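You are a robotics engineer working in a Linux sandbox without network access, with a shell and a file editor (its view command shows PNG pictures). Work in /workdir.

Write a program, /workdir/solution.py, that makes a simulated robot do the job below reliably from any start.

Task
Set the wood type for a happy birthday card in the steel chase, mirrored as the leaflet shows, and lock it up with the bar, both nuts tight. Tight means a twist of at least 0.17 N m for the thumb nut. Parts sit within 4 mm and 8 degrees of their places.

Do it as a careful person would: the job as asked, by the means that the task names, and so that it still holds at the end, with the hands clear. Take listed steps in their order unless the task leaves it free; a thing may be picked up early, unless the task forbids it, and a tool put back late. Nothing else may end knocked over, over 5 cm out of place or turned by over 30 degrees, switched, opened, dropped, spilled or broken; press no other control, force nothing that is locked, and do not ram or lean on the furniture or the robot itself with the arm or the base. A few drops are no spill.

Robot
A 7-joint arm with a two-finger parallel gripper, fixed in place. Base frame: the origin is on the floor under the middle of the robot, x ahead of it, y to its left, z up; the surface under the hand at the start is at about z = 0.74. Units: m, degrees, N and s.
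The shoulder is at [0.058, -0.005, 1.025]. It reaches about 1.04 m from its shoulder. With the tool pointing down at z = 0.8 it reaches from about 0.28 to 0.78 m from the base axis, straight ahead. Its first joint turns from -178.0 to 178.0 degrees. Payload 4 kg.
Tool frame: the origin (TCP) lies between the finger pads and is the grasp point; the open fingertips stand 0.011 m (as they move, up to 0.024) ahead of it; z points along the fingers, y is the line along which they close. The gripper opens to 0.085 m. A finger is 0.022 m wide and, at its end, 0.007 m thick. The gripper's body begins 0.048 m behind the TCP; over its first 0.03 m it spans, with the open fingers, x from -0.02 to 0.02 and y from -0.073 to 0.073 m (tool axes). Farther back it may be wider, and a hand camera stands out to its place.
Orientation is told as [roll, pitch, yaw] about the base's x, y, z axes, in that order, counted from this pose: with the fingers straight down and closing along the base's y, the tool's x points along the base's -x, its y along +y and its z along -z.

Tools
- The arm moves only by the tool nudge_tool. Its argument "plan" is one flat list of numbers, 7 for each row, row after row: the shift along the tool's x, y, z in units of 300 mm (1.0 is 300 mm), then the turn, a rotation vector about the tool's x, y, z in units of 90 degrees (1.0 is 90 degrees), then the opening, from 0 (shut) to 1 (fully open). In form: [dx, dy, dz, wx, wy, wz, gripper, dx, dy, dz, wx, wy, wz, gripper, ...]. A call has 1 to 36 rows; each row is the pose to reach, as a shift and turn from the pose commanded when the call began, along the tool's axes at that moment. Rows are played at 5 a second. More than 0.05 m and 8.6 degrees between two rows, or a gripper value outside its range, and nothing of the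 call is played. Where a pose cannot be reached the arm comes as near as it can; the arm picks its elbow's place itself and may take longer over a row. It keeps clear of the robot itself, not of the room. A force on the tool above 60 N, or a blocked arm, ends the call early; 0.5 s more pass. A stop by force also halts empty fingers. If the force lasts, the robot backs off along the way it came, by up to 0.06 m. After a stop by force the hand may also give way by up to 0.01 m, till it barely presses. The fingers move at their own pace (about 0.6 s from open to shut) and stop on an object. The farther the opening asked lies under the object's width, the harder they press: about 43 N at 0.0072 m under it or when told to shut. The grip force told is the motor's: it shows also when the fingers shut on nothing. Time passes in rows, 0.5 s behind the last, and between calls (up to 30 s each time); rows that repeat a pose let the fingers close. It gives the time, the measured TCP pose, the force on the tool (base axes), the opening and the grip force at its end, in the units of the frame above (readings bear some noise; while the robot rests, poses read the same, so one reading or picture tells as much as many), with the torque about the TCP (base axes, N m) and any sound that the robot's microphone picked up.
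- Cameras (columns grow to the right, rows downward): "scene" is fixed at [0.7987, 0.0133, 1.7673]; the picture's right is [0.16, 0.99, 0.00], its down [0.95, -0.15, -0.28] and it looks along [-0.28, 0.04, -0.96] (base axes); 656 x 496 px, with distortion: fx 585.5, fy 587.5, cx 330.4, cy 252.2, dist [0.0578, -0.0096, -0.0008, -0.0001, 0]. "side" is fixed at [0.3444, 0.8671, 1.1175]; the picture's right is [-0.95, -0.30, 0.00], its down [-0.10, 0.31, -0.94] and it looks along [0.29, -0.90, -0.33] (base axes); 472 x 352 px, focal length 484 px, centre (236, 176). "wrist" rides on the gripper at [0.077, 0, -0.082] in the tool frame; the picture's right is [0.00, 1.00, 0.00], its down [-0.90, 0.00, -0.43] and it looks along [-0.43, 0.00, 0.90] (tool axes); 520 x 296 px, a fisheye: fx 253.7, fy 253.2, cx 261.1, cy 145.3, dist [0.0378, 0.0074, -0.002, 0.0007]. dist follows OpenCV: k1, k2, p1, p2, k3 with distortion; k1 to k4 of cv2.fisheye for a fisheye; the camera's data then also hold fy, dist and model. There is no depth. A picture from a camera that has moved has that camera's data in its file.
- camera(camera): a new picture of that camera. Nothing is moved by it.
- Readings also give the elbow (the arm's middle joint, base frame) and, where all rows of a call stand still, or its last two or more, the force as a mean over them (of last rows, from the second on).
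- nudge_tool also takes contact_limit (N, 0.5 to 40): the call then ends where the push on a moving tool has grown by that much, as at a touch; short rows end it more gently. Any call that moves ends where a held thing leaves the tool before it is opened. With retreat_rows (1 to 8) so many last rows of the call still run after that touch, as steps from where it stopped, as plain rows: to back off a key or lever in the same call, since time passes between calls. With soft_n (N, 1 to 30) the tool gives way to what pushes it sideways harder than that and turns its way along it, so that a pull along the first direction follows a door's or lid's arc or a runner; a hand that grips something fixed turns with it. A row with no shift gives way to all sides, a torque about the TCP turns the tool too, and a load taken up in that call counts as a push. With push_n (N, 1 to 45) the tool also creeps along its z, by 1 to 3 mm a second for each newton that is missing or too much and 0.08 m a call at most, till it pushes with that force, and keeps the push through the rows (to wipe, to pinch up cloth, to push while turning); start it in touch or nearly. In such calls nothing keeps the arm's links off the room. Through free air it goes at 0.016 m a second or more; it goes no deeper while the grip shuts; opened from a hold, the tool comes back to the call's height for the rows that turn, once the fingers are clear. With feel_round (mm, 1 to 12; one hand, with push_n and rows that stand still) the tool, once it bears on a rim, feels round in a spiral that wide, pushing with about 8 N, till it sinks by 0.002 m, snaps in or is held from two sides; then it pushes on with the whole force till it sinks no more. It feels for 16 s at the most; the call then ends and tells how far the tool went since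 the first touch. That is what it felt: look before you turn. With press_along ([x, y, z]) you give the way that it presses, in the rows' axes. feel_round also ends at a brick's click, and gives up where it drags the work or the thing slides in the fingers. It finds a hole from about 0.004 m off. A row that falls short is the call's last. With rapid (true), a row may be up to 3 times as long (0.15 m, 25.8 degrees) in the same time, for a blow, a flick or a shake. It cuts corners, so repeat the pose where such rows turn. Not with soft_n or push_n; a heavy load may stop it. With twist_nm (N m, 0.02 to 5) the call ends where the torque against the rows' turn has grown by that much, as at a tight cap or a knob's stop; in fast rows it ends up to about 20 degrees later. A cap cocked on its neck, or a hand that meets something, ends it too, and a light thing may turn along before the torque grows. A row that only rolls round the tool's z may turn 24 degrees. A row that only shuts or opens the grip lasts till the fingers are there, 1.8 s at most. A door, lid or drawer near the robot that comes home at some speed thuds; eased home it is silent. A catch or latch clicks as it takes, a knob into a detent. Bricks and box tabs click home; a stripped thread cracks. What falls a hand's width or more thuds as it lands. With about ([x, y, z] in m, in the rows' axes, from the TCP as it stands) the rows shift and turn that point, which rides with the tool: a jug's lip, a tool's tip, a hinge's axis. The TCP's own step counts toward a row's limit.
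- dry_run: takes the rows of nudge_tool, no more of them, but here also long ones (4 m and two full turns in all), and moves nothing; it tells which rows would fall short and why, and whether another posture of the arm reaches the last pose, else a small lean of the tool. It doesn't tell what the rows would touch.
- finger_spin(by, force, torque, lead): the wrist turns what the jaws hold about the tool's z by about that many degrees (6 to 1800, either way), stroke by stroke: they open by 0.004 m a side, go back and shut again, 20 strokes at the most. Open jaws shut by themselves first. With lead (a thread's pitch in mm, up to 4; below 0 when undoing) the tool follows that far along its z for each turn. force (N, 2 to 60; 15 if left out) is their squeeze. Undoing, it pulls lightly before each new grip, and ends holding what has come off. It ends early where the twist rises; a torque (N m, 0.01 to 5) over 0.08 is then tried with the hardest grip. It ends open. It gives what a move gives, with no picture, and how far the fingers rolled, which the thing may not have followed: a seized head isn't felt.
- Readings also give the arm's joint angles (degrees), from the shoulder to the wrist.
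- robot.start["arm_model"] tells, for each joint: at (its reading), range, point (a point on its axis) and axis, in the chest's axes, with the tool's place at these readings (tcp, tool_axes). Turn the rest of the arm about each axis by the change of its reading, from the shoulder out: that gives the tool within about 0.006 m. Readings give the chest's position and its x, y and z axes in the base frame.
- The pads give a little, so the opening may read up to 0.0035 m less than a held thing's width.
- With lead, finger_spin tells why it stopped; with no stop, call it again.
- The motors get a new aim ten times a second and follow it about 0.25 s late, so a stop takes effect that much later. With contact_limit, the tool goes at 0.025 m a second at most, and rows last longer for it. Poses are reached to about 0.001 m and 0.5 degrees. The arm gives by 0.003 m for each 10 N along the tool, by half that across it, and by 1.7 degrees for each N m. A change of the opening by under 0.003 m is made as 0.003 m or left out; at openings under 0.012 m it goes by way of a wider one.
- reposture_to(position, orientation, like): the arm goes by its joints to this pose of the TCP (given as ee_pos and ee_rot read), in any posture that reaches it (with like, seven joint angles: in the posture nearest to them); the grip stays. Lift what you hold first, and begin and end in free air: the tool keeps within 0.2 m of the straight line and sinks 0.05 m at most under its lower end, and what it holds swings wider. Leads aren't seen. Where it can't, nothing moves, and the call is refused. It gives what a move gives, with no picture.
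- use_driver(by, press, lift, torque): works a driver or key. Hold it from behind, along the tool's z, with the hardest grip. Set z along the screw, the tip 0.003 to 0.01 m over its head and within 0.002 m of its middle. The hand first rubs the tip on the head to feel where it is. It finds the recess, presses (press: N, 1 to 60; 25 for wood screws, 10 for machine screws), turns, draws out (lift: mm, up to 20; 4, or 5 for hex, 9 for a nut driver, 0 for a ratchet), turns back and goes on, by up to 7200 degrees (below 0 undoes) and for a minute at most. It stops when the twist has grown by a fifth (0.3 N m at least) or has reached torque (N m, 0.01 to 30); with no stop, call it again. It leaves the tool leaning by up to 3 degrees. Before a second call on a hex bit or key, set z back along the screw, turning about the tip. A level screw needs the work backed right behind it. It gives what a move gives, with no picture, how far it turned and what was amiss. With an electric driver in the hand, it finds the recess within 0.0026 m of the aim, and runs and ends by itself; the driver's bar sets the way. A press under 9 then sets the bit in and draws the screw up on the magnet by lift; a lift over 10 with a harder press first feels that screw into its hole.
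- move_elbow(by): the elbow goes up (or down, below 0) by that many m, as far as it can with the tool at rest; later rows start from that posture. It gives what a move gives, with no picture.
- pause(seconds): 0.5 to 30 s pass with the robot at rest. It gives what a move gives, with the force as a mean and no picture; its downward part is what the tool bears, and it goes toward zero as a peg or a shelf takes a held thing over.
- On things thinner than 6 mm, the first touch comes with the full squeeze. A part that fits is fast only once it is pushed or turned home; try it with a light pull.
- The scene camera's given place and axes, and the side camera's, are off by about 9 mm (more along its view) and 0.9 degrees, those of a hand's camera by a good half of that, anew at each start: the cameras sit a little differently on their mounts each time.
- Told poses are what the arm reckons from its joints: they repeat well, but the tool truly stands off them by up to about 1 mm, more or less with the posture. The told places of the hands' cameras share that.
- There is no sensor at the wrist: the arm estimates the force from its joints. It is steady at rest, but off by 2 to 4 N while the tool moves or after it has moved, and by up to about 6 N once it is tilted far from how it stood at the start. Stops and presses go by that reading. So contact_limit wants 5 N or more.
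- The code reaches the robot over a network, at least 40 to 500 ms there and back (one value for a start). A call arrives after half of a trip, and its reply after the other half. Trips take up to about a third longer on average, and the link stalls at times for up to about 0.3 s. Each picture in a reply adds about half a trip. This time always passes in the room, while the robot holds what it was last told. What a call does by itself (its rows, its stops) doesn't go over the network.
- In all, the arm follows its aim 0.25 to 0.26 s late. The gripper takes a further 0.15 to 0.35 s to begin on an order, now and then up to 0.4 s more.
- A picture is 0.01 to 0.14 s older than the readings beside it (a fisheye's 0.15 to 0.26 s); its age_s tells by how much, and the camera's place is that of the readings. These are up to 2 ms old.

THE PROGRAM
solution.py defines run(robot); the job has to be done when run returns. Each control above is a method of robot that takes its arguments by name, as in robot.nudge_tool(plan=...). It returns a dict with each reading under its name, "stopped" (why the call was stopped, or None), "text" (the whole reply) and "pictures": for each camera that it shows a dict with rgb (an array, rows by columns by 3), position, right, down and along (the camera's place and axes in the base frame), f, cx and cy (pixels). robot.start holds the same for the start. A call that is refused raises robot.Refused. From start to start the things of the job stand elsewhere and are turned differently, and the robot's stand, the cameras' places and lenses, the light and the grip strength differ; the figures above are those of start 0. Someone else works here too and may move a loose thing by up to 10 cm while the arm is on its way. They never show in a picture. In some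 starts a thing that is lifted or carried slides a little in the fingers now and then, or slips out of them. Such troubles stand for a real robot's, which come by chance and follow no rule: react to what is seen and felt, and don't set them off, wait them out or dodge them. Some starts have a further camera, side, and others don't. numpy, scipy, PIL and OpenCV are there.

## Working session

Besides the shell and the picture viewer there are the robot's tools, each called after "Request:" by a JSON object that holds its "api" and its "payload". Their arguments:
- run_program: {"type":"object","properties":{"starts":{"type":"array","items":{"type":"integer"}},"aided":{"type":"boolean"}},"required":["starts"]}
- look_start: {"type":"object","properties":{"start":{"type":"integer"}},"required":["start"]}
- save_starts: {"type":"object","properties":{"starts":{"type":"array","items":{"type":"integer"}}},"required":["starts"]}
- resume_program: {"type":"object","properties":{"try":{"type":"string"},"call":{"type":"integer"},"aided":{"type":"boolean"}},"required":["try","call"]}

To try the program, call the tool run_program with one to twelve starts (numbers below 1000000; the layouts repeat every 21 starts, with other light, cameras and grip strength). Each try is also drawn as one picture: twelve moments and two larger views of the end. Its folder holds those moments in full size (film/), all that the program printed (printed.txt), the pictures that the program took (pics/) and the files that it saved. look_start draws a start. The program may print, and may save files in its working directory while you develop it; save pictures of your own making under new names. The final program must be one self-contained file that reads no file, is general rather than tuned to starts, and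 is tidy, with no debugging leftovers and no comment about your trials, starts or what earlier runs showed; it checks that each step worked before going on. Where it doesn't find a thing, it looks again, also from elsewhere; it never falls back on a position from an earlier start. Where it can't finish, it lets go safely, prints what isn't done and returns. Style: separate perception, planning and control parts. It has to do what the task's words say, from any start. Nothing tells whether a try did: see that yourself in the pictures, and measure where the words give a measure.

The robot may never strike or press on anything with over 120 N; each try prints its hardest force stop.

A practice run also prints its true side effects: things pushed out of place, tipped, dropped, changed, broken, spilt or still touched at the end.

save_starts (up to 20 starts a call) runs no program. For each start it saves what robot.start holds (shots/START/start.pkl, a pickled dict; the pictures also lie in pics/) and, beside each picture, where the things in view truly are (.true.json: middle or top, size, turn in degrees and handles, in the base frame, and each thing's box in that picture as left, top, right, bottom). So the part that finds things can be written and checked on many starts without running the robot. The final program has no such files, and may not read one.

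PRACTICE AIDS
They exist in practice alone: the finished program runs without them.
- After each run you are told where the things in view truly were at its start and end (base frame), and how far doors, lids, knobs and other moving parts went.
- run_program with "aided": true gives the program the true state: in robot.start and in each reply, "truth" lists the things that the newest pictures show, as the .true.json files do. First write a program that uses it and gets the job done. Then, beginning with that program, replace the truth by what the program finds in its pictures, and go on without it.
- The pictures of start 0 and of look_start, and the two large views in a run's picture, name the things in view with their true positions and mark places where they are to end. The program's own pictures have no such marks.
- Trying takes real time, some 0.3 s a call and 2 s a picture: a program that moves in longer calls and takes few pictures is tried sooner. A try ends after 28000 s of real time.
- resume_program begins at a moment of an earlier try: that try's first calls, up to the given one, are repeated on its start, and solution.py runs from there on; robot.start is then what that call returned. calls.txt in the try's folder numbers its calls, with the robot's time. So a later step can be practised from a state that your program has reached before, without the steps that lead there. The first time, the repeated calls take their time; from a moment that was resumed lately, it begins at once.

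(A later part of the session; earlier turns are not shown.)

```bash
cd /workdir; cat src/00_head.py src/10_shapes.py src/15_hand.py src/20_view.py
```

```text
"""Sets a HAPPY BIRTHDAY forme in the steel chase and locks it up."""
import contextlib
import functools
import itertools
from collections import Counter
from dataclasses import dataclass

import cv2
import numpy as np
from scipy import ndimage
from scipy.optimize import linprog
from scipy.spatial import ConvexHull
from scipy.spatial.transform import Rotation

MM = 1e-3
DEG = np.pi / 180
UP = np.array([0.0, 0.0, 1.0])
TABLE = 0.740


# =============================================================================
# Geometry
# =============================================================================

def wrap(angle):
    return (angle + np.pi) % (2 * np.pi) - np.pi


def turn(rotvec):
    return cv2.Rodrigues(np.asarray(rotvec, float))[0]


def unit(v):
    return v / (np.linalg.norm(v, axis=-1, keepdims=True) + 1e-12)


class Pose:
    """A rigid placement: axes R (as columns) and origin p."""

    def __init__(self, p=(0, 0, 0), R=np.eye(3)):
        self.p, self.R = np.array(p, float), np.array(R, float)

    @staticmethod
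    def flat(p, yaw=0.0):
        return Pose(p, turn(yaw * UP))

    def __matmul__(self, other):
        return Pose(self.apply(other.p), self.R @ other.R)

    def inv(self):
        return Pose(-self.R.T @ self.p, self.R.T)

    def apply(self, points):
        return np.asarray(points, float) @ self.R.T + self.p

    def local(self, points):
        return (np.asarray(points, float) - self.p) @ self.R

    def shifted(self, by):
        return Pose(self.p + by, self.R)

    def moved(self, step):
        """Shifted by step[:3] and turned about its own origin by step[3:], in the outer axes."""
        return Pose(self.p + step[:3], turn(step[3:]) @ self.R)

    def step_to(self, other):
        return np.r_[other.p - self.p, Rotation.from_matrix(other.R @ self.R.T).as_rotvec()]

    @property
    def yaw(self):
        return np.arctan2(self.R[1, 0], self.R[0, 0])

    @property
    def tilt(self):
        return np.arccos(np.clip(abs(self.R[2, 2]), 0, 1))


FINGERS_DOWN = np.diag([-1.0, 1.0, -1.0])


def hand_pose(p, yaw, lean=(0, 0, 0)):
    """Fingers down, turned by yaw and then leaned by a level rotation vector."""
    return Pose(p, turn(lean) @ turn(yaw * UP) @ FINGERS_DOWN)


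def yaw_and_lean(hand):
    axis = np.cross(UP, -hand.R[:, 2])
    lean = unit(axis) * np.arctan2(np.linalg.norm(axis), -hand.R[2, 2])
    return Pose(R=turn(-lean) @ hand.R @ FINGERS_DOWN).yaw, lean


# =============================================================================
# The things of the job (sizes in mm, origin in the middle of the foot)
# =============================================================================

def box(x, y, z):
    """Lower and upper corner from three ranges; a single number is a range about zero."""
    return np.array([(-r, r) if np.isscalar(r) else r for r in (x, y, z)], float).T


def oval(a, b, x=0.0, y=0.0, corners=20):
    t = np.arange(corners) * 2 * np.pi / corners
    return np.c_[x + a * np.cos(t), y + b * np.sin(t)]


def box_distance(points, boxes):
    """Signed distance of each point from the nearest box."""
    out = np.maximum(boxes[:, 0] - points[:, None], points[:, None] - boxes[:, 1])
    return (np.linalg.norm(np.maximum(out, 0), axis=2) + np.minimum(out.max(2), 0)).min(1)


def drawn(outline, height, side=0):
    """Edges round an outline at that height. With side +1 or -1 they show only from without or within."""
    corners = np.c_[outline, np.full(len(outline), height)]
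    following = np.roll(corners, -1, 0)
    sense = side * np.sign(np.cross(corners, following)[:, 2].sum())
    return [(a, b, sense * np.cross(unit(b - a), UP)) for a, b in zip(corners, following)]


class Shape:
    """A rigid body: its solid boxes, and points along the edges that show in a picture.

    `boxes` are solid and show their edges, `fill` is only solid, and `lines` only show, from above.
    `symmetry` counts the turns about z that leave its outline alike. It is sought by its outline at `level`,
    or else at its top. It rests upright (side 0) or turned by one of `tips`, rotation vectors in degrees;
    from some of these sides the hand can only stand it up `by_way_of` another.
    """

    def __init__(self, name, boxes=(), fill=(), lines=(), spacing=4.0, tint=None, symmetry=2, level=None,
                 tips=(), by_way_of=()):
        self.name, self.tint, self.symmetry, self.by_way_of = name, tint, symmetry, dict(by_way_of)
        self.boxes = np.array([*boxes, *fill]) * MM
        self.broad = self.boxes[:len(boxes)]
        self.low, self.high = self.boxes[:, 0].min(0), self.boxes[:, 1].max(0)
        self.corners = np.array([corner for low, high in self.boxes for corner in itertools.product(*zip(low, high))])
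        self.middle = (self.low + self.high) / 2
        self.radius = np.linalg.norm(self.high - self.middle)
        edges = [edge for corners in boxes for edge in self._box_edges(corners, np.array(boxes), spacing)]
        self.box_edge_count = len(edges)
        edges += [(point, unit(b - a), side) for a, b, side in lines for point in self._along(a, b, spacing)]
        points, self.tangents, self.sides = np.reshape(edges, (-1, 3, 3)).transpose(1, 0, 2)
        self.points = points * MM
        self.rests, self.levels = [], []
        for R in [turn(np.multiply(tip, DEG)) for tip in [(0, 0, 0), *tips]]:
            turned = self.corners @ R.T
            self.rests.append(Pose(-np.r_[(R @ self.middle)[:2], turned[:, 2].min()], R))
            self.levels.append(np.ptp(turned[:, 2]))
        if level:
            self.levels[0] = level * MM

    @staticmethod
    def _along(a, b, spacing):
        count = max(1, round(np.linalg.norm(b - a) / spacing))
        return a + (b - a) * ((np.arange(count) + 0.5) / count)[:, None]

    def _box_edges(self, corners, boxes, spacing):
        """The edges of one box, without those that lie flush in a face of the whole body."""
        for axis in range(3):
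            tangent, u, v = np.roll(np.eye(3), -axis, 0)
            for a, b in itertools.product(corners, corners):
                start = a * u + b * v
                points = self._along(start + corners[0] * tangent, start + corners[1] * tangent, spacing)
                solid = sum(box_distance(points + 0.2 * (i * u + j * v), boxes) < 0 for i in (-1, 1) for j in (-1, 1))
                yield from ((point, tangent, np.zeros(3)) for point in points[solid % 2 == 1])


@dataclass(eq=False)
class Thing:
    shape: Shape
    pose: Pose

    @property
    def middle(self):
        return self.pose.apply(self.shape.middle)

    @property
    def foot(self):
        """The height of its lowest corner."""
        return self.pose.apply(self.shape.corners)[:, 2].min()

    @property
    def side(self):
        """Which of its shape's rests it is nearest to."""
        return int(np.argmax([rest.R[2] @ self.pose.R[2] for rest in self.shape.rests]))

    @property
    def slant(self):
        """How far it leans from that rest."""
        return np.arccos(np.clip(self.shape.rests[self.side].R[2] @ self.pose.R[2], -1, 1))

    @property
    def heading(self):
        """How far it is turned about the upright from that rest."""
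        return (self.pose @ self.shape.rests[self.side].inv()).yaw

    def relaid(self, shape, rest, turned=0.0):
        """Another thing, or the same one on another side, that lies level in its place."""
        return Thing(shape, Pose.flat([*self.middle[:2], self.foot], self.heading + turned) @ rest)

    def distance(self, points):
        return box_distance(self.pose.local(points), self.shape.boxes)

    def hides(self, points, eye):
        """Which of the points it hides from the eye."""
        start = self.pose.local(points)[:, None]
        way = self.pose.local(eye) - start + 1e-9
        a = (self.shape.boxes[:, 0] + 0.1 * MM - start) / way
        b = (self.shape.boxes[:, 1] - 0.1 * MM - start) / way
        enter, leave = np.minimum(a, b).max(2), np.maximum(a, b).min(2)
        return np.any((leave > np.maximum(enter, 0)) & (enter < 1), 1)

    def edges_toward(self, eye):
        """Its edge points and their directions, as far as it does not hide them itself."""
        shape, count = self.shape, self.shape.box_edge_count
        points, sight = self.pose.apply(shape.points), self.pose.local(eye) - shape.points
        seen = ((sight * shape.sides).sum(1) >= 0) & (sight[:, 2] > 0)
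        seen[:count] = ~self.hides(points[:count], eye)
        return points[seen], shape.tangents[seen] @ self.pose.R.T


def rounded(*corners):
    """An outline from corners (x, y), or (x, y, radius) where they are round."""
    points = []
    for i, (x, y, *radius) in enumerate(corners):
        corner = np.array([x, y], float)
        if radius:
            a, b = (unit(corners[k % len(corners)][:2] - corner) * radius[0] for k in (i - 1, i + 1))
            points += [corner + a * (1 - np.sin(t)) + b * (1 - np.cos(t)) for t in np.linspace(0, np.pi / 2, 5)]
        else:
            points.append(corner)
    return np.array(points)


def mirrored(*half):
    return rounded(*half, *[(-x, y) for x, y in half[::-1] if x])


def glyph_outlines(w=9.3, h=15.5, s=4.8):
    """The raised faces as seen from above, so in mirror writing: half width, half height, stroke."""
    return {
        "H": [mirrored((w - s, s / 2), (w - s, h), (w, h), (w, -h), (w - s, -h), (w - s, -s / 2))],
        "A": [mirrored((3.5, h), (w, -h), (4.4, -h), (3.3, -9.5)), mirrored((0, 7.3), (2.4, -5.3))],
        "Y": [mirrored((0, 4.5), (4.5, h), (w, h), (s / 2, -1.7), (s / 2, -h))],
        "T": [mirrored((w, h), (w, h - s), (s / 2, h - s), (s / 2, -h))],
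        "I": [mirrored((2.8, h), (2.8, -h))],
        "L": [rounded((w, h), (w, -h), (-w, -h), (-w, s - h), (w - s, s - h), (w - s, h))],
        "E": [rounded((w, h), (w, -h), (-w, -h), (-w, s - h), (w - s, s - h), (w - s, -s / 2), (-6.4, -s / 2),
                      (-6.4, s / 2), (w - s, s / 2), (w - s, h - s), (-w, h - s), (-w, h))],
        "D": [rounded((w, h), (w, -h), (-w, -h, 8), (-w, h, 8)),
              rounded((w - s, h - s), (w - s, s - h), (s - w, s - h, 3.2), (s - w, h - s, 3.2))],
        "P": [rounded((w, h), (w, -h), (w - s, -h), (w - s, -4), (-w, -4, 8), (-w, h, 8)),
              rounded((w - s, h - s), (w - s, 0.8), (s - w, 0.8, 3.2), (s - w, h - s, 3.2))],
        "R": [rounded((w, h), (w, -h), (w - s, -h), (w - s, -2.7), (0, -2.7), (-4.3, -h), (-w, -h), (-4.7, -1.9),
                      (-8, 0.6), (-w, 5), (-w, h, 8)),
              rounded((w - s, h - s), (w - s, 2.1), (s - w, 2.1, 3.2), (s - w, h - s, 3.2))],
        "B": [rounded((w, h), (w, -h), (-w, -h, 7), (-w, -3.5), (-8.4, -0.5), (-6.3, 1.6), (-7.8, 3.8), (-8.2, 6),
                      (-8.2, h, 7)),
              rounded((w - s, h - s), (w - s, 3.4), (-3.4, 3.4, 2.5), (-3.4, h - s, 2.5)),
              rounded((w - s, -1.4), (w - s, s - h), (s - w, s - h, 2.5), (s - w, -1.4, 2.5))],
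        "*": [oval(3, 3, corners=8)]
             + [oval(4.1, 2.4, 8, corners=10) @ turn(k * 45 * DEG * UP)[:2, :2] for k in range(8)],
    }


class Block(Shape):
    """A piece of wood type."""

    LENGTH, BODY, RELIEF, HEIGHT = 34.0, 20.3, 22.0, 23.3

    def __init__(self, name, outlines):
        self.width = {"I": 13.0, "*": 28.0}.get(name, 21.5)
        self.outlines, self.reversible = outlines, name in "HI*"
        relief = box(*np.vstack(outlines).max(0), (self.BODY, self.HEIGHT))
        silhouette = []
        for i, outline in enumerate(outlines):
            inked = -1 if i and name != "*" else 1
            silhouette += drawn(outline, self.BODY, inked) + drawn(outline, self.HEIGHT, -inked)
        super().__init__(name, [box(self.width / 2, self.LENGTH / 2, (0, self.BODY))], [relief], silhouette,
                         spacing=2.5, tint="wood", by_way_of={5: 1},
                         tips=[(0, 90, 0), (0, -90, 0), (90, 0, 0), (-90, 0, 0), (0, 180, 0)])


def holes(x, radius, height):
    return drawn(oval(radius, radius, x, corners=12), height) + drawn(oval(radius, radius, -x, corners=12), height)


BLOCKS = {name: Block(name, outlines) for name, outlines in glyph_outlines().items()}
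CHASE = Shape("chase", [box(134.5, 64.5, (0, 6)), box(96.7, (51.2, 64.5), (6, 15.5)),
                        box((83.1, 96.7), (-35.6, 51.2), (6, 15.5)), box((-96.7, -83.1), (-35.6, 51.2), (6, 15.5))],
              fill=[box((x - 3, x + 3), (y - 3, y + 3), (6, top))
                    for x, y, top in [(55, 7, 16), (-55, 7, 16), (119, -48, 22), (-119, -48, 22)]],
              spacing=5, tint="grey", symmetry=1, level=10)
SPACER = Shape("spacer", [box(82, 9, (0, 15))], lines=holes(55, 3.4, 15), tint="red",
               tips=[(90, 0, 0), (0, 90, 0)], by_way_of={1: 2})
BAR = Shape("bar", [box(132, 10.9, (0, 6.8)), box(19.4, 4.8, (6.8, 20.5))], lines=holes(119, 3.45, 6.8),
            tint="grey", level=7, tips=[(90, 0, 0), (-90, 0, 0), (114, 0, 0), (-114, 0, 0)], by_way_of={3: 1, 4: 2})
NUT_WIDTH = 0.024
NUT = Shape("nut", fill=[box(10.8, 4.5, (0, 10)), box(8.2, 8.2, (0, 10)), box(4.5, 10.8, (0, 10))],
            lines=drawn(oval(11.8, 11.8, corners=32), 10) + drawn(oval(11.9, 11.9), 0, 1) + drawn(oval(3, 3), 10),
            tint="brass", symmetry=32)
TRAY = Shape("tray", [box(92.4, 99.8, (0, 5)), box(92.4, (95.2, 99.8), (5, 11)), box(92.4, (-99.8, -95.2), (5, 11)),
                      box((87.8, 92.4), 95.2, (5, 11)), box((-92.4, -87.8), 95.2, (5, 11))], spacing=10, tint="wood")
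BOARD = Shape("board", [box(135, 47.3, (0, 6)), box((30, 40), 47.3, (6, 14)), box((-40, -30), 47.3, (6, 14))],
              spacing=8, tint="wood", level=8)
LEAFLET = Shape("leaflet", fill=[box(215, (0, 310), (-60, 0))], lines=drawn(mirrored((215, 0), (215, 310)), 0),
                spacing=12)
LEAFLET.rests = [Pose([0, 0, 8 * MM], turn([60 * DEG, 0, 0]))]


# =============================================================================
# The hand and the arm
# =============================================================================

MAX_OPENING = 0.085
CAMERA_IN_HAND = Pose([0.077, 0, -0.08165], turn([0, -25.48 * DEG, 0]) @ turn(90 * DEG * UP))


def fingertip(opening):
    """How far the fingertips stand ahead of the TCP."""
    return np.sqrt(0.0567 ** 2 - (opening / 2 - 0.0055) ** 2) - 0.032


def finger_boxes(opening):
    """Pads, their backing and the links of both fingers, in mm."""
    gap, tip = opening / 2 / MM, fingertip(opening) / MM
    one = [box(11, (gap, gap + 7), (tip - 38, tip)),
           box(11, (gap + 7, gap + 13), (tip - 38, tip - 8)),
           box(14, (gap + 2, gap + 22), (tip - 50, tip - 28)),
           box(20, (max(gap - 14, 0), gap + 31), (-60, tip - 44))]
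    return one + [np.sort(corners * [1, -1, 1], 0) for corners in one]


PALM_BOXES = [box(20, 73, (-78, -48)), box(38, 64, (-145, -78))]
WRIST_BOXES = [box((38, 100), 22, (-125, -70)), box(55, 55, (-350, -145))]


# =============================================================================
# Perception: the hand's camera
# =============================================================================

class Camera:
    """What all pictures share: how the camera truly sits on its mount, and its colour balance."""

    def __init__(self):
        self.mount = Pose()
        self.gain = np.ones(3, np.float32)


class View:
    """One picture of the hand's fisheye camera, with the things that ride on the hand."""

    def __init__(self, picture, hand, camera, riders=()):
        self.camera, self.riders, self.hand = camera, list(riders), hand
        self.rgb = picture["rgb"].astype(np.float32)
        self.focal = np.array([picture["f"], picture["fy"]])
        self.centre = np.array([picture["cx"], picture["cy"]])
        self.bend = np.r_[picture["dist"][::-1], 1]
        u, _, vt = np.linalg.svd(np.stack([picture[axis] for axis in ("right", "down", "along")], 1))
        self.told = Pose(hand.p + u @ vt @ CAMERA_IN_HAND.R.T @ CAMERA_IN_HAND.p, u @ vt)

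    @property
    def eye(self):
        return self.told @ self.camera.mount

    def project(self, points):
        q = self.eye.local(points)
        off_axis = np.hypot(q[..., 0], q[..., 1]) + 1e-12
        angle = np.minimum(np.arctan2(off_axis, q[..., 2]), 1.6)
        return q[..., :2] * (angle * np.polyval(self.bend, angle ** 2) / off_axis)[..., None] * self.focal + self.centre

    def sample(self, pixels):
        """Balanced colours at an array of pixel places."""
        grid = pixels.reshape(len(pixels), -1, 2).astype(np.float32)
        colours = cv2.remap(self.rgb, grid, None, cv2.INTER_CUBIC, borderMode=cv2.BORDER_REPLICATE)
        return colours.reshape(*pixels.shape[:-1], 3) * self.camera.gain

    def shows(self, points, things=()):
        """Which points are in the picture, and hidden neither by the hand nor by the things."""
        pixels = self.project(points)
        seen = np.all((pixels > 4) & (pixels < np.array(self.rgb.shape[1::-1]) - 5), 1)
        for thing in [*self.riders, *things]:
            seen[seen] = ~thing.hides(points[seen], self.eye.p)
        return seen

    def find_edges(self, points, tangents, span):
        """The strongest edge within `span` pixels across each edge point: normal, offset, contrast."""
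        pixels = self.project(points)
        along = unit(self.project(points + 0.1 * MM * tangents) - pixels)
        across = along[:, ::-1] * [-1, 1]
        steps = np.arange(-span - 1, span + 1.01, 0.5)
        strips = self.sample(pixels[:, None, None] + np.array([-1, 0, 1])[:, None, None] * along[:, None, None]
                             + steps[:, None] * across[:, None, None])
        slope = np.linalg.norm((strips[:, :, 2:] - strips[:, :, :-2]).mean(1), axis=2)
        skew = np.linalg.norm(strips[:, 2, 2:-2] - strips[:, 0, 2:-2], axis=2) / 2
        before, here, after, steps = slope[:, :-2], slope[:, 1:-1], slope[:, 2:], steps[2:-2]
        contrast = np.where((here >= before) & (here >= after), np.maximum(here - skew, 0), 0)
        best = np.arange(len(points)), np.argmax(np.sqrt(contrast) * (1 - 0.5 * (steps / span) ** 2), 1)
        curve = np.minimum(before[best] - 2 * here[best] + after[best], -1e-6)
        return across, steps[best[1]] + np.clip((before[best] - after[best]) / (4 * curve), -0.5, 0.5), contrast[best]


# =============================================================================
# Perception: fitting a shape's edges to pictures
# =============================================================================

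def near(thing, things, margin=0.03):
    return [other for other in things if other is not thing
            and np.linalg.norm(other.middle - thing.middle) < other.shape.radius + thing.shape.radius + margin]


def match_edges(thing, view, scene, span):
    """For the thing's visible edge points: where they are, the offset of the picture's edge in pixels,
    how that offset changes as the point moves, and how clear the edge is (0 to 1)."""
    points, tangents = thing.edges_toward(view.eye.p)
    seen = view.shows(points, scene)
    points, tangents = points[seen], tangents[seen]
    if not len(points):
        return points, np.zeros(0), points, np.zeros(0)
    across, offset, contrast = view.find_edges(points, tangents, span)
    pixels = view.project(points + np.r_[np.zeros((1, 3)), 0.1 * MM * np.eye(3)][:, None])
    gradient = ((pixels[1:] - pixels[0]) * across).sum(2).T / (0.1 * MM)
    return points, offset, gradient, contrast ** 2 / (contrast ** 2 + 10 ** 2)


def robust_solve(J, offset, weight, stiffness, drift, scale):
    """The step that best explains the offsets, outliers aside, against a spring back along `drift`."""
    step = np.zeros(J.shape[1])
    for width in scale * np.array([4, 3, 2, 1.5, 1, 1, 1]):
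        w = weight / (1 + ((offset - J @ step) / width) ** 2) / 0.7 ** 2
        step = np.linalg.solve((J.T * w) @ J + stiffness, (J.T * w) @ offset - stiffness @ drift)
    return step


def fit(thing, views, scene, spread, spans=(5, 3, 2, 1.5), axes=np.eye(3), camera=None):
    """The thing moved so that its edges lie on those in the pictures.

    `spread` tells how far it may be from where it is given: shifts (mm) and turns (degrees) along `axes`.
    Each picture may be off by a little. With `camera`, its seat on the mount is fitted too.
    """
    scene, start = near(thing, scene), thing.pose
    frame, units = np.kron(np.eye(2), axes), np.repeat([MM, DEG], 3)
    stiffness = np.eye(12 + 3 * len(views)) / (0.15 * MM) ** 2
    stiffness[:6, :6] = frame @ np.diag((units * spread) ** -2) @ frame.T
    stiffness[6:12, 6:12] = np.diag((units * np.repeat([5, 1], 3)) ** -2)
    for span in spans:
        rows = []
        for i, view in enumerate(views):
            points, offset, gradient, clarity = match_edges(thing, view, scene, span)
            J = np.zeros((len(points), len(stiffness)))
            J[:, :6] = np.c_[gradient, np.cross(points - thing.pose.p, gradient)]
            J[:, 12 + 3 * i:15 + 3 * i] = gradient
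            if camera:
                J[:, 6:12] = -np.c_[gradient @ view.told.R, np.cross(points - view.eye.p, gradient) @ view.told.R]
            rows.append((J, offset, clarity))
        drift = np.r_[start.step_to(thing.pose), np.zeros(len(stiffness) - 6)]
        step = robust_solve(*map(np.concatenate, zip(*rows)), stiffness, drift, max(0.35, span / 5))
        thing = Thing(thing.shape, thing.pose.moved(step[:6]))
        if camera:
            camera.mount = camera.mount.moved(step[6:12])
    return thing


def support(thing, views, scene):
    """The share of the thing's visible edges that the pictures bear out; low if little of it is in sight."""
    matches = [match_edges(thing, view, near(thing, scene), 2) for view in views]
    hits = np.concatenate([clarity * np.exp(-(offset / 1.2) ** 4) for _, offset, _, clarity in matches])
    return hits.sum() / max(len(hits), 0.1 * len(thing.shape.points))
```

```bash
cd /workdir; cat src/30_find.py src/35_bench.py
```

```text
# =============================================================================
# Perception: searching pictures for things
# =============================================================================

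TABLE_COLOUR = np.array([180, 110, 62], np.float32)


def balance(views):
    """The colour gains that give the table top its usual colour."""
    colours = np.vstack([view.rgb[:170:3, ::3].reshape(-1, 3) for view in views]).astype(np.float32)
    brown = (colours[:, 0] > 1.25 * colours[:, 1]) & (colours[:, 0] > 40)
    return TABLE_COLOUR / np.median(colours[brown], 0)


def ramp(x, zero, one):
    return np.clip((x - zero) / (one - zero), 0, 1)


def warmth(colours):
    return (colours[..., 0] - colours[..., 2]) / (colours[..., 0] + 20)


def tint_of(colours, name):
    """How much each colour is that of a material, 0 to 1."""
    r, g, b = np.moveaxis(colours, -1, 0)
    warm, yellow = warmth(colours), (2 * g - r - b) / (r + g + 20)
    if name == "grey":
        return ramp(warm, 0.36, 0.24) * ramp(abs(yellow - 0.02), 0.14, 0.08)
    if name == "paper":
        return tint_of(colours, "grey") * ramp(g, 100, 140)
    if name == "wood":
        return ramp(warm, 0.1, 0.25) * ramp(yellow, -0.05, -0.01)
    if name == "brass":
        return np.maximum(ramp(warm, 0.5, 0.62) * ramp(yellow, -0.03, 0.02), ramp(g, 190, 230))
    if name == "red":
        return ramp(yellow, -0.13, -0.2)
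    return ramp(warm, 0.3, 0.15) * ramp(yellow, 0.12, 0.2)


class Patch:
    """A grid over a part of the table; its columns run along x, its rows along y."""

    def __init__(self, centre, half, cell):
        counts = np.ceil(np.broadcast_to(half, 2) / cell)
        self.cell = cell
        self.places = np.stack(np.meshgrid(*(c + cell * np.arange(-n, n + 1) for c, n in zip(centre, counts))), -1)

    def at(self, level):
        return np.dstack([self.places, np.full(self.places.shape[:2], level)])

    def rectify(self, view, level, scene):
        """The picture laid on this level, and a weight: 0 out of sight, most where seen from straight above."""
        points = self.at(level)
        coarse = points[::3, ::3]
        seen = view.shows(coarse.reshape(-1, 3), scene).reshape(coarse.shape[:2])
        seen = ndimage.minimum_filter(seen, 3).repeat(3, 0).repeat(3, 1)[:points.shape[0], :points.shape[1]]
        return view.sample(view.project(points)), seen * unit(view.eye.p - points)[..., 2] ** 8

    def merge(self, views, level, scene, features):
        """The weighted mean, over all views, of maps made from their colours."""
        total, weights = 0, 1e-3
        for view in views:
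            colours, weight = self.rectify(view, level, scene)
            total, weights = total + features(colours) * weight[..., None], weights + weight
        return (total / weights[..., None]).astype(np.float32)

    def outlines(self, views, level, tint, scene):
        """Maps of the edges' directions (cosine and sine of twice their angle) and of a tint."""
        def features(colours):
            dy, dx = np.gradient(colours, axis=(0, 1))
            edge = ((dx + 1j * dy) ** 2).sum(2)
            edge /= abs(edge) + 12 ** 2
            return np.dstack([edge.real, edge.imag, tint_of(colours, tint)])

        return cv2.GaussianBlur(self.merge(views, level, scene, features), None, 0.7)

    def peaks(self, score, count, apart):
        """Indices of the highest cells that lie that far apart."""
        tops = np.argwhere(score >= ndimage.maximum_filter(score, int(2 * apart / self.cell) | 1))
        return [tuple(top) for top in tops[np.argsort(-score[tuple(tops.T)])[:count]]]


def correlate(image, kernel):
    half = len(kernel) // 2
    return cv2.matchTemplate(cv2.copyMakeBorder(image, *[half] * 4, cv2.BORDER_CONSTANT), kernel, cv2.TM_CCORR)


@functools.lru_cache(2000)
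def stencil(shape, side, yaw, cell):
    """What a shape that rests on that side looks like on the maps of Patch.outlines."""
    thing = Thing(shape, Pose.flat((0, 0, 0), yaw) @ shape.rests[side])
    points, tangents = thing.pose.apply(shape.points), shape.tangents @ thing.pose.R.T
    level = (abs(points[:, 2] - shape.levels[side]) < 9 * MM) & (abs(tangents[:, 2]) < 0.5)
    points, tangents = points[level], tangents[level]
    grid = Patch((0, 0), np.linalg.norm(points[:, :2], axis=1).max() + 6 * cell, cell).at(4 * MM)
    kernel = np.zeros(grid.shape, np.float32)
    columns, rows = np.round(points[:, :2] / cell).astype(int).T + len(kernel) // 2
    direction = -(tangents[:, 0] + 1j * tangents[:, 1]) ** 2
    np.add.at(kernel, (rows, columns), np.c_[direction.real, direction.imag, 0 * rows] / len(points))
    inside = (thing.distance(grid.reshape(-1, 3)) < 0).reshape(grid.shape[:2])
    around = ndimage.binary_dilation(inside, iterations=5) & ~ndimage.binary_dilation(inside)
    kernel[..., 2] = 0.5 * (inside / inside.sum() - around / around.sum())
    return kernel


def scan_outline(shape, side, floor, views, patch, scene, count):
    """Likely places, as (score, thing), of a shape that rests on that side and that floor."""
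    maps = patch.outlines(views, floor + shape.levels[side], shape.tint, scene)
    yaws = np.arange(0, 2 * np.pi / shape.symmetry, 2 * patch.cell / shape.radius)
    score, yaw = best_of((correlate(maps, stencil(shape, side, yaw, patch.cell)), yaw) for yaw in yaws)
    return [(score[top], Thing(shape, Pose.flat([*patch.places[top], floor], yaw[top]) @ shape.rests[side]))
            for top in patch.peaks(score, count, shape.radius / 3)]


def best_of(scored):
    """Cell by cell, the highest of several maps, and the label that came with it."""
    best, labels = -np.inf, 0
    for score, label in scored:
        best, labels = np.maximum(best, score), np.where(score > best, label, labels)
    return best, labels


def find_leaflet(views, table):
    """The leaflet, placed so that the pictures show most paper on its face and least just around it."""
    scales, middle = np.array([0.5, 0.85, 0.97, 1.03, 1.15]), LEAFLET.points.mean(0)
    probes = middle + scales[:, None, None] * (LEAFLET.points[::6] - middle)
    papers = [cv2.blur(tint_of(view.rgb * view.camera.gain, "paper"), (5, 5)) - 0.4 for view in views]

    def pose_at(x, y, yaw):
        return Pose.flat((x, y, table), yaw) @ LEAFLET.rests[0]

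    def best_near(starts, step, reach):
        offsets = np.array(list(itertools.product(range(-reach, reach + 1), repeat=3))) * [step, step, step * 8]
        places = (starts[:, None] + offsets).reshape(-1, 3)
        poses = [pose_at(*place) for place in places]
        points, scores = np.array([pose.apply(probes) for pose in poses]), 0
        for view, paper in zip(views, papers):
            grid = view.project(points).reshape(len(places), -1, 2).astype(np.float32)
            rings = cv2.remap(paper, grid, None, cv2.INTER_LINEAR).reshape(points.shape[:3]).sum(2)
            scores += (rings @ np.sign(1 - scales)) * [pose.local(view.eye.p)[2] > 0 for pose in poses]
        return places[np.argsort(-scores)[:12]]

    places = best_near(best_near(best_near(np.array([[0.65, 0, 0]]), 0.04, 10), 0.012, 2), 0.004, 2)
    leaflet = Thing(LEAFLET, pose_at(*places[0]))
    return fit(leaflet, views_of(leaflet, views), [], (10, 10, 1, 0.5, 0.5, 3), (12, 8, 5, 3, 2))


def bareness(colours):
    """High on bare wood and on the mat, and low on the inked faces, also where they shine."""
    r, g, b = np.moveaxis(colours, -1, 0)
    return 1.3 * r - b + 2.5 * np.maximum(g - r, 0)


@functools.lru_cache(2000)
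def glyph_pattern(block, yaw, cell):
    """The block's top as a window, and in it bare wood against ink, with mean 0 and length 1."""
    half, fine = int(0.024 / cell), 5
    size = (2 * half + 1) * fine

    def painted(outlines):
        corners = [(outline @ turn(-yaw * UP)[:2, :2] * MM / cell * fine + (size - 1) / 2) * 16 for outline in outlines]
        image = cv2.fillPoly(np.zeros((size, size), np.float32), [c.round().astype(np.int32) for c in corners], 1, shift=4)
        return cv2.resize(image, (2 * half + 1,) * 2, interpolation=cv2.INTER_AREA)

    x, y = block.width / 2 + 0.7, block.LENGTH / 2 + 0.7
    window = (painted([mirrored((x, y), (x, -y))]) > 0.5).astype(np.float32)
    ink = cv2.GaussianBlur(painted(block.outlines), None, 0.8 * MM / cell)
    pattern = window * (ink[window > 0].mean() - ink)
    return window, pattern / np.linalg.norm(pattern)


def scan_glyphs(level, views, patch, scene):
    """For each place where an inked face may lie at that level, the likeliest few blocks."""
    maps = patch.merge(views, level, scene, lambda colours: bareness(colours)[..., None] - 150)[..., 0]

    @functools.lru_cache(40)
    def contrast(width, step):
        window, _ = glyph_pattern(next(b for b in BLOCKS.values() if b.width == width), step * 10 * DEG, patch.cell)
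        variance = correlate(maps ** 2, window) - correlate(maps, window) ** 2 / window.sum()
        return np.sqrt(np.maximum(variance, 0) + 12 ** 2 * window.sum())

    found = [(block, *best_of((correlate(maps, glyph_pattern(block, step * 10 * DEG, patch.cell)[1])
                               / contrast(block.width, step % 18), step * 10 * DEG)
                              for step in range(18 if block.reversible else 36))) for block in BLOCKS.values()]
    score = np.max([scores for _, scores, _ in found], 0)
    places = []
    for row, column in patch.peaks(score, 60, 0.008):
        if score[row, column] < 0.42:
            break
        around = np.s_[max(row - 5, 0):row + 6, max(column - 5, 0):column + 6]
        guesses = []
        for block, scores, yaws in sorted(found, key=lambda entry: -entry[1][around].max())[:4]:
            top = np.unravel_index(scores[around].argmax(), scores[around].shape)
            guesses.append(Thing(block, Pose.flat([*patch.places[around][top], level - Block.RELIEF * MM], yaws[around][top])))
        places.append(guesses + [Thing(daisy.shape, daisy.pose @ Pose.flat((0, 0, 0), petals * 45 * DEG))
                                 for daisy in guesses if daisy.shape.name == "*" for petals in (1, 2, 3)])
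    return places


def face_points(block):
    window, _ = glyph_pattern(block.shape, 0.0, MM)
    return block.pose.apply(Patch((0, 0), (len(window) // 2 - 0.5) * MM, MM).at(Block.RELIEF * MM)[window > 0])


def likeness(thing, views, scene):
    """How well the pictures show the block's inked face where it should be; None if they do not see it."""
    window, pattern = glyph_pattern(thing.shape, 0.0, MM)
    face = face_points(thing)
    scores, weights = [], []
    for view in views:
        facing = unit(view.eye.p - thing.middle) @ thing.pose.R[:, 2]
        seen = view.shows(face, near(thing, scene))
        if facing > 0.3 and seen.mean() > 0.75:
            colours, expected = view.sample(view.project(face[seen])), pattern[window > 0][seen]
            expected = (expected - expected.mean()) / expected.std()
            # Ink differs from wood in one way in plain light, in another in shadow, and in a third in glare.
            cues = bareness(colours) / 8, 25 * warmth(colours), np.minimum(colours @ [-1, 2, -1], 30) / 4
            scores.append(max(np.mean(expected * cue) / np.hypot(cue.std(), 1) for cue in cues))
            weights.append(cues[0].std() * (facing / np.linalg.norm(view.eye.p - thing.middle)) ** 3)
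    return np.average(scores, weights=weights) if scores else None


# =============================================================================
# Perception: what stands where
# =============================================================================

RESTING = (4, 4, 0.1, 0.1, 0.1, 10)
LEANING = (4, 4, 5, 6, 6, 10)
ON_STUD = (0.4, 0.4, 3, 1, 1, 0.1)
NARROW, WIDE = (3, 2, 1.5), (12, 8, 5, 3, 2, 1.5)
WAYS = np.array([(1, 0, 0), (-1, 0, 0), (0, 1, 0), (0, -1, 0)])
FIXTURES = (LEAFLET, CHASE, TRAY, BOARD)


def ranked(scored):
    """Pairs of a score and a thing, the highest score first."""
    return sorted(scored, key=lambda entry: -entry[0])


def best(scored):
    return ranked(scored)[0]


class Bench:
    """The things on the table, as they were last seen. Those in `fast` are held in the chase and move only with it."""

    def __init__(self, table=TABLE):
        self.table = table
        self.things, self.fast = [], []
        self.mat = np.zeros((0, 3))

    def all(self, *shapes):
        return [thing for thing in self.things if thing.shape in shapes]

    @property
    def chase(self):
        return self.all(CHASE)[0]

    def extent(self):
        """The middle and half the size of the part of the table where the work lies."""
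        places = np.array([thing.pose.p[:2] for thing in self.all(CHASE, TRAY, BOARD)])
        return (places.min(0) + places.max(0)) / 2, np.ptp(places, axis=0) / 2 + 0.17

    def beyond_work(self, points):
        """How far points lie outside the area that the chase, the trays, the board and the mat span."""
        corners = np.vstack([self.mat, *(t.pose.apply(t.shape.corners) for t in self.all(CHASE, TRAY, BOARD))])
        sides = ConvexHull(corners[:, :2]).equations
        return (points[:, :2] @ sides[:, :2].T + sides[:, 2]).max(1)

    def floor(self, places):
        """The height of the table, or of the trays, board, chase and bar on it, at these places."""
        heights = np.full(len(places), self.table)
        for thing in self.all(CHASE, TRAY, BOARD, BAR):
            q, (low, high) = thing.pose.local(places)[:, None, :2], thing.shape.broad.transpose(1, 0, 2)
            over = np.all((q > low[:, :2]) & (q < high[:, :2]), 2)
            heights = np.maximum(heights, np.where(over, thing.pose.p[2] + high[:, 2], 0).max(1))
        return heights

    def restings(self, guess):
        """The ways in which a level thing about there would come to rest; on a step it leans, on the type it stays."""
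        if guess.shape in FIXTURES:
            return [guess]
        if guess.foot > self.table + 0.02:
            points = guess.pose.apply(guess.shape.points)
            return [guess] * any(other.distance(points).min() < 5 * MM for other in near(guess, self.things))
        corners = guess.pose.apply(guess.shape.corners)
        top = np.r_[guess.middle[:2], corners[:, 2].max()]
        foot = np.unique(np.round(guess.pose.apply(guess.shape.points) - top, 4) * [1, 1, 0], axis=0)
        foot = np.vstack([foot, foot / 2])
        floors = [self.floor(top + shift + foot) for shift in [0, *(4 * MM * WAYS)]]
        leaning = [linprog(UP, -(foot + UP), -heights, bounds=[(-0.7, 0.7), (-0.7, 0.7), (None, None)]).x
                   if np.ptp(heights) else heights[0] * UP for heights in floors]
        planes = []
        for plane in [*leaning, floors[0].max() * UP]:
            if all(abs((foot + UP) @ (plane - other)).max() > 1.5 * MM for other in planes):
                planes.append(plane)
        things = []
        for a, b, height in planes:
            lean = unit(np.array([b, -a, 0])) * np.arctan(np.hypot(a, b))
            origin = np.r_[top[:2], height + np.ptp(corners[:, 2])]
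            things.append(Thing(guess.shape, Pose(origin, turn(lean)) @ guess.pose.shifted(-top)))
        return things

    def is_free(self, thing):
        """Whether no known thing takes up its room."""
        inner = thing.pose.apply(thing.shape.middle + 0.55 * (thing.shape.points[::3] - thing.shape.middle))
        return all(np.mean(other.distance(inner) < 0) < 0.15 for other in near(thing, self.things, 0))

    def settle(self, guesses, views, instead_of=None, spans=(5, 3, 2, 1.5)):
        """The best fit near some guesses, with its evidence: as it rests, unless the pictures plainly say otherwise."""
        if not guesses:
            return 0.0, None
        scene = [thing for thing in self.things if thing is not instead_of]
        fits = [fit(guess, views, scene, LEANING if guess.slant > DEG and len(views) > 1 else RESTING, spans)
                for guess in guesses]
        score, thing = best((evidence(thing, views, scene) - 0.2 * thing.slant, thing) for thing in fits)
        if len(views) > 1 and score < 0.62 and thing.shape not in FIXTURES:
            free = fit(thing, views, scene, LEANING, spans)
            if evidence(free, views, scene) > score + 0.12:
                return evidence(free, views, scene), free
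        return score, thing

    def discover(self, shape, views, patch, count=1, floor=0.0):
        """Adds up to `count` things of a shape that show plainly about that high up, and returns the doubtful ones."""
        found = []
        sure = 0.55 if shape in FIXTURES else 1.4
        for side in range(len(shape.rests)):
            for outline, score, thing in self._sightings(shape, side, views, patch, floor, count + 4, 0.3):
                if shape is not BAR or is_dark_steel(thing, views_of(thing, views)):
                    mistakable = shape is BAR and (side or self.in_chase(thing))  # any long straight edge looks so
                    found.append((min(outline + score, sure) if mistakable else outline + score, thing))
        return self._adopt(found, count, sure, likely=0.95)

    def _sightings(self, shape, side, views, patch, floor, count, least):
        """Where a shape may rest on that side: how well the outline matches, the evidence, and the fitted thing."""
        for outline, guess in scan_outline(shape, side, self.table + floor, views, patch, self.all(LEAFLET), count):
            restings = [thing for thing in self.restings(guess) if self.is_free(thing)] if outline > least else []
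            if restings:
                yield outline, *self.settle(restings, views_of(guess, views))

    def discover_type(self, views, patch, floor):
        """Adds the blocks whose inked faces show plainly, and returns the doubtful ones."""
        found = []
        for guesses in scan_glyphs(self.table + floor + Block.RELIEF * MM, views, patch, self.all(LEAFLET)):
            close = views_of(guesses[0], views)
            if self.is_free(guesses[0]) and is_inked_wood(guesses[0], close):
                restings = [thing for guess in guesses for thing in self.restings(guess)]
                found.append(self.settle(restings, close, spans=(3, 2, 1.5)))
        return self._adopt(found, len(found), sure=0.7, likely=0.55)

    def suspects(self, shape, views, patch, floor):
        """The few places that look most like this block lying on a side."""
        found = [(outline + support(thing, views_of(thing, views), self.things), thing) for side in (1, 3, 5)
                 for outline, _, thing in self._sightings(shape, side, views, patch, floor, 30, 0.45)]
        places = []
        for score, thing in ranked(found):
            if score > 1.05 and all(np.linalg.norm(thing.middle - other.middle) > 0.02 for other in places):
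                places.append(thing)
        return places[:3]

    def identify(self, suspect, shapes, views):
        """Adds the part of one of these shapes that lies there on any side, if pictures from all round show one."""
        guesses = [suspect.relaid(shape, rest, k * 90 * DEG) for shape in shapes for rest in shape.rests for k in range(4)]
        restings = [thing for guess in guesses for thing in self.restings(guess)]
        self._adopt([self.settle(restings, views, spans=(4, 2.5, 1.5))], 1, sure=0.48 if suspect.shape is BAR else 0.55)

    def discover_mat(self, views):
        """Notes places well within the open part of the cutting mat."""
        patch = Patch((0.6, 0), (0.3, 0.6), 0.005)
        green = patch.merge(views, self.table, self.all(LEAFLET), lambda colours: tint_of(colours, "mat")[..., None])
        inner = ndimage.distance_transform_edt(cv2.blur(green, (3, 3)) > 0.5) * patch.cell > 0.03
        places = patch.at(self.table)[::3, ::3][inner[::3, ::3]]
        self.mat = places[np.linalg.norm(places - self.chase.pose.p, axis=1) < 0.3]

    def follow_chase(self, views):
        """Refits the chase, and moves what lies in it along. False if it is not about where it was."""
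        scene = near(self.chase, self.things)

        def fitted(pose, spans):
            seen = fit(Thing(CHASE, pose), views, scene, (3, 3, 0.1, 0.03, 0.03, 2), spans)
            return support(seen, views, scene), seen

        score, seen = best([fitted(self.chase.pose, spans) for spans in (NARROW, WIDE)])
        score, seen = best([(score + 0.02, seen)] + [fitted(seen.pose @ Pose(3 * MM * way), NARROW) for way in WAYS])
        if score > 0.4:
            self.move_chase(seen.pose)
        return score > 0.4

    def move_chase(self, pose):
        for thing in filter(self.in_chase, self.things):
            thing.pose = pose @ self.chase.pose.inv() @ thing.pose
        self.chase.pose = pose

    def over_chase(self, place):
        return np.all(abs(self.chase.pose.local(place)[:2]) < CHASE.high[:2])

    def in_chase(self, thing):
        return thing.shape not in FIXTURES and self.over_chase(thing.middle)

    def confirm(self, thing, views):
        """Refits a known thing; False if the pictures do not show it about where it was."""
        views = views_of(thing, views)
        fits = [self.settle([thing], views, thing, spans) for spans in ((2, 1.5), (5, 3, 2, 1.5))]
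        if max(score for score, _ in fits) < 0.7:
            shifts = np.vstack([3 * WAYS, 6 * WAYS[:2]]) * MM
            guesses = [Thing(thing.shape, thing.pose.shifted(turn(thing.heading * UP) @ shift)) for shift in shifts]
            fits.append(self.settle(guesses, views, thing, (4, 2.5, 1.5)))
        score, seen = best(fits)
        if score > (0.55 if isinstance(thing.shape, Block) and thing.side == 0 else 0.45):
            thing.pose = seen.pose
            return True
        return False

    def reread(self, block, view):
        """Whether a close look bears out a block's letter and which way round it stands; corrects them if not."""
        turns = np.arange(0, 360, 45 if block.shape.name == "*" else 180) * DEG
        rivals = [Thing(shape, block.pose @ Pose.flat((0, 0, 0), angle)) for shape in BLOCKS.values()
                  if shape.width == block.shape.width for angle in turns[:len(turns) // (1 + shape.reversible)]]
        score, rival = self.settle(rivals, [view], block, (2, 1.5))
        if score < evidence(block, [view], self.things) + 0.05:
            return True
        block.shape, block.pose = rival.shape, rival.pose
        return False

    def gauge(self, nut, seat, view):
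        """Refits a nut on a stud; False if it is not seen there."""
        fits = [fit(Thing(NUT, seat.shifted(z * MM * UP)), [view], [], ON_STUD, NARROW) for z in (0, 2, 4, 6)]
        score, seen = best((support(thing, [view], []), thing) for thing in fits)
        nut.pose = seen.pose
        return score > 0.45

    def review(self, views, centre, radius):
        """Refits the parts about a place, and drops those that should be in plain sight there and are not."""
        for thing in [t for t in self.things if t.shape not in FIXTURES and t not in self.fast]:
            if np.linalg.norm((thing.middle - centre)[:2]) < radius + thing.shape.radius:
                clear = [view for view in views_of(thing, views) if in_plain_sight(thing, view, self.things)]
                if clear and not self.confirm(thing, clear):
                    self.things.remove(thing)

    def _adopt(self, found, count, sure, likely=np.inf):
        """Adds the best of the scored things, as far as they are sure; returns those that are only likely."""
        most = len(self.things) + count
        for score, thing in ranked(found):
            if score > sure and len(self.things) < most and self.is_free(thing):
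                self.things.append(thing)
        return [thing for score, thing in ranked(found) if likely < score <= sure]


def views_of(thing, views, count=4):
    """The few views that show the thing best."""
    points = thing.pose.apply(thing.shape.points[::4])
    sights = [view.eye.p - thing.middle for view in views]
    worth = np.array([view.shows(points).mean() * sight[2] / (sight @ sight) for view, sight in zip(views, sights)])
    return [views[i] for i in np.argsort(-worth)[:count] if worth[i] >= 0.3 * worth.max()]


def evidence(thing, views, scene):
    """How well the pictures bear the thing out: 0.6 to 0.9 where it is there. A face that looks sideways is dim."""
    edges = support(thing, views, scene)
    face = likeness(thing, views, scene) if isinstance(thing.shape, Block) else None
    if face is None:
        return edges
    return (edges + 2 * face) / 3 if thing.side == 0 else edges + 0.15 * (face - 0.3)


def in_plain_sight(thing, view, scene):
    points = thing.edges_toward(view.eye.p)[0]
    return unit(view.eye.p - thing.middle)[2] > 0.65 and view.shows(points, near(thing, scene)).mean() > 0.6


def is_inked_wood(block, views):
    """Whether there is wood about the block's face, and no wood's colour where its ink should be."""
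    window, pattern = glyph_pattern(block.shape, 0.0, MM)
    colours = np.mean([view.sample(view.project(face_points(block))) for view in views], 0)
    inked = pattern[window > 0] < 0.7 * pattern.min()
    return (tint_of(colours[pattern[window > 0] > 0], "wood").mean() > 0.3
            and bareness(colours[inked]).mean() < 0.8 * bareness(colours[~inked]).mean())


def is_dark_steel(bar, views):
    """Whether the pictures show the bar's colour along most of its length."""
    spine = bar.pose.apply(np.linspace([-125, 0, 3.4], [125, 0, 3.4], 40) * MM)
    colours = np.vstack([view.sample(view.project(spine))[view.shows(spine)] for view in views])
    return np.sum(tint_of(colours, "grey") * ramp(colours[:, 1], 200, 150)) > 0.75 * len(colours)


def find_in_hand(load, view):
    """The load as the picture shows it in the hand, where it may have slid; None if it is not seen."""
    fits = []
    for slid, swung, spans in [(0, 0, (3, 2, 1.5)), (0, 0, (7, 4, 2.5, 1.5)), (3, 0, (4, 2.5, 1.5)), (6, 0, (4, 2.5, 1.5)),
                               (0, 10, (7, 4, 2.5, 1.5)), (0, -10, (7, 4, 2.5, 1.5))]:
        guess = Thing(load.shape, view.hand @ load.pose.moved(np.array([0, 0, slid * MM, 0, swung * DEG, 0])))
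        seen = fit(guess, [view], [], (0.7, 0.7, 0.7, 0.5, 1, 1), spans, view.hand.R)
        thing = Thing(load.shape, view.hand.inv() @ seen.pose)
        moved, swing = np.linalg.norm(thing.middle - load.middle) / MM, abs(load.pose.step_to(thing.pose)[4]) / DEG
        shown = max(evidence(seen, [view], []), support(seen, [view], []) - 0.2)
        fits.append((shown - 0.025 * moved - 0.008 * swing, thing))
    score, thing = best(fits)
    return thing if score > 0.3 else None
```

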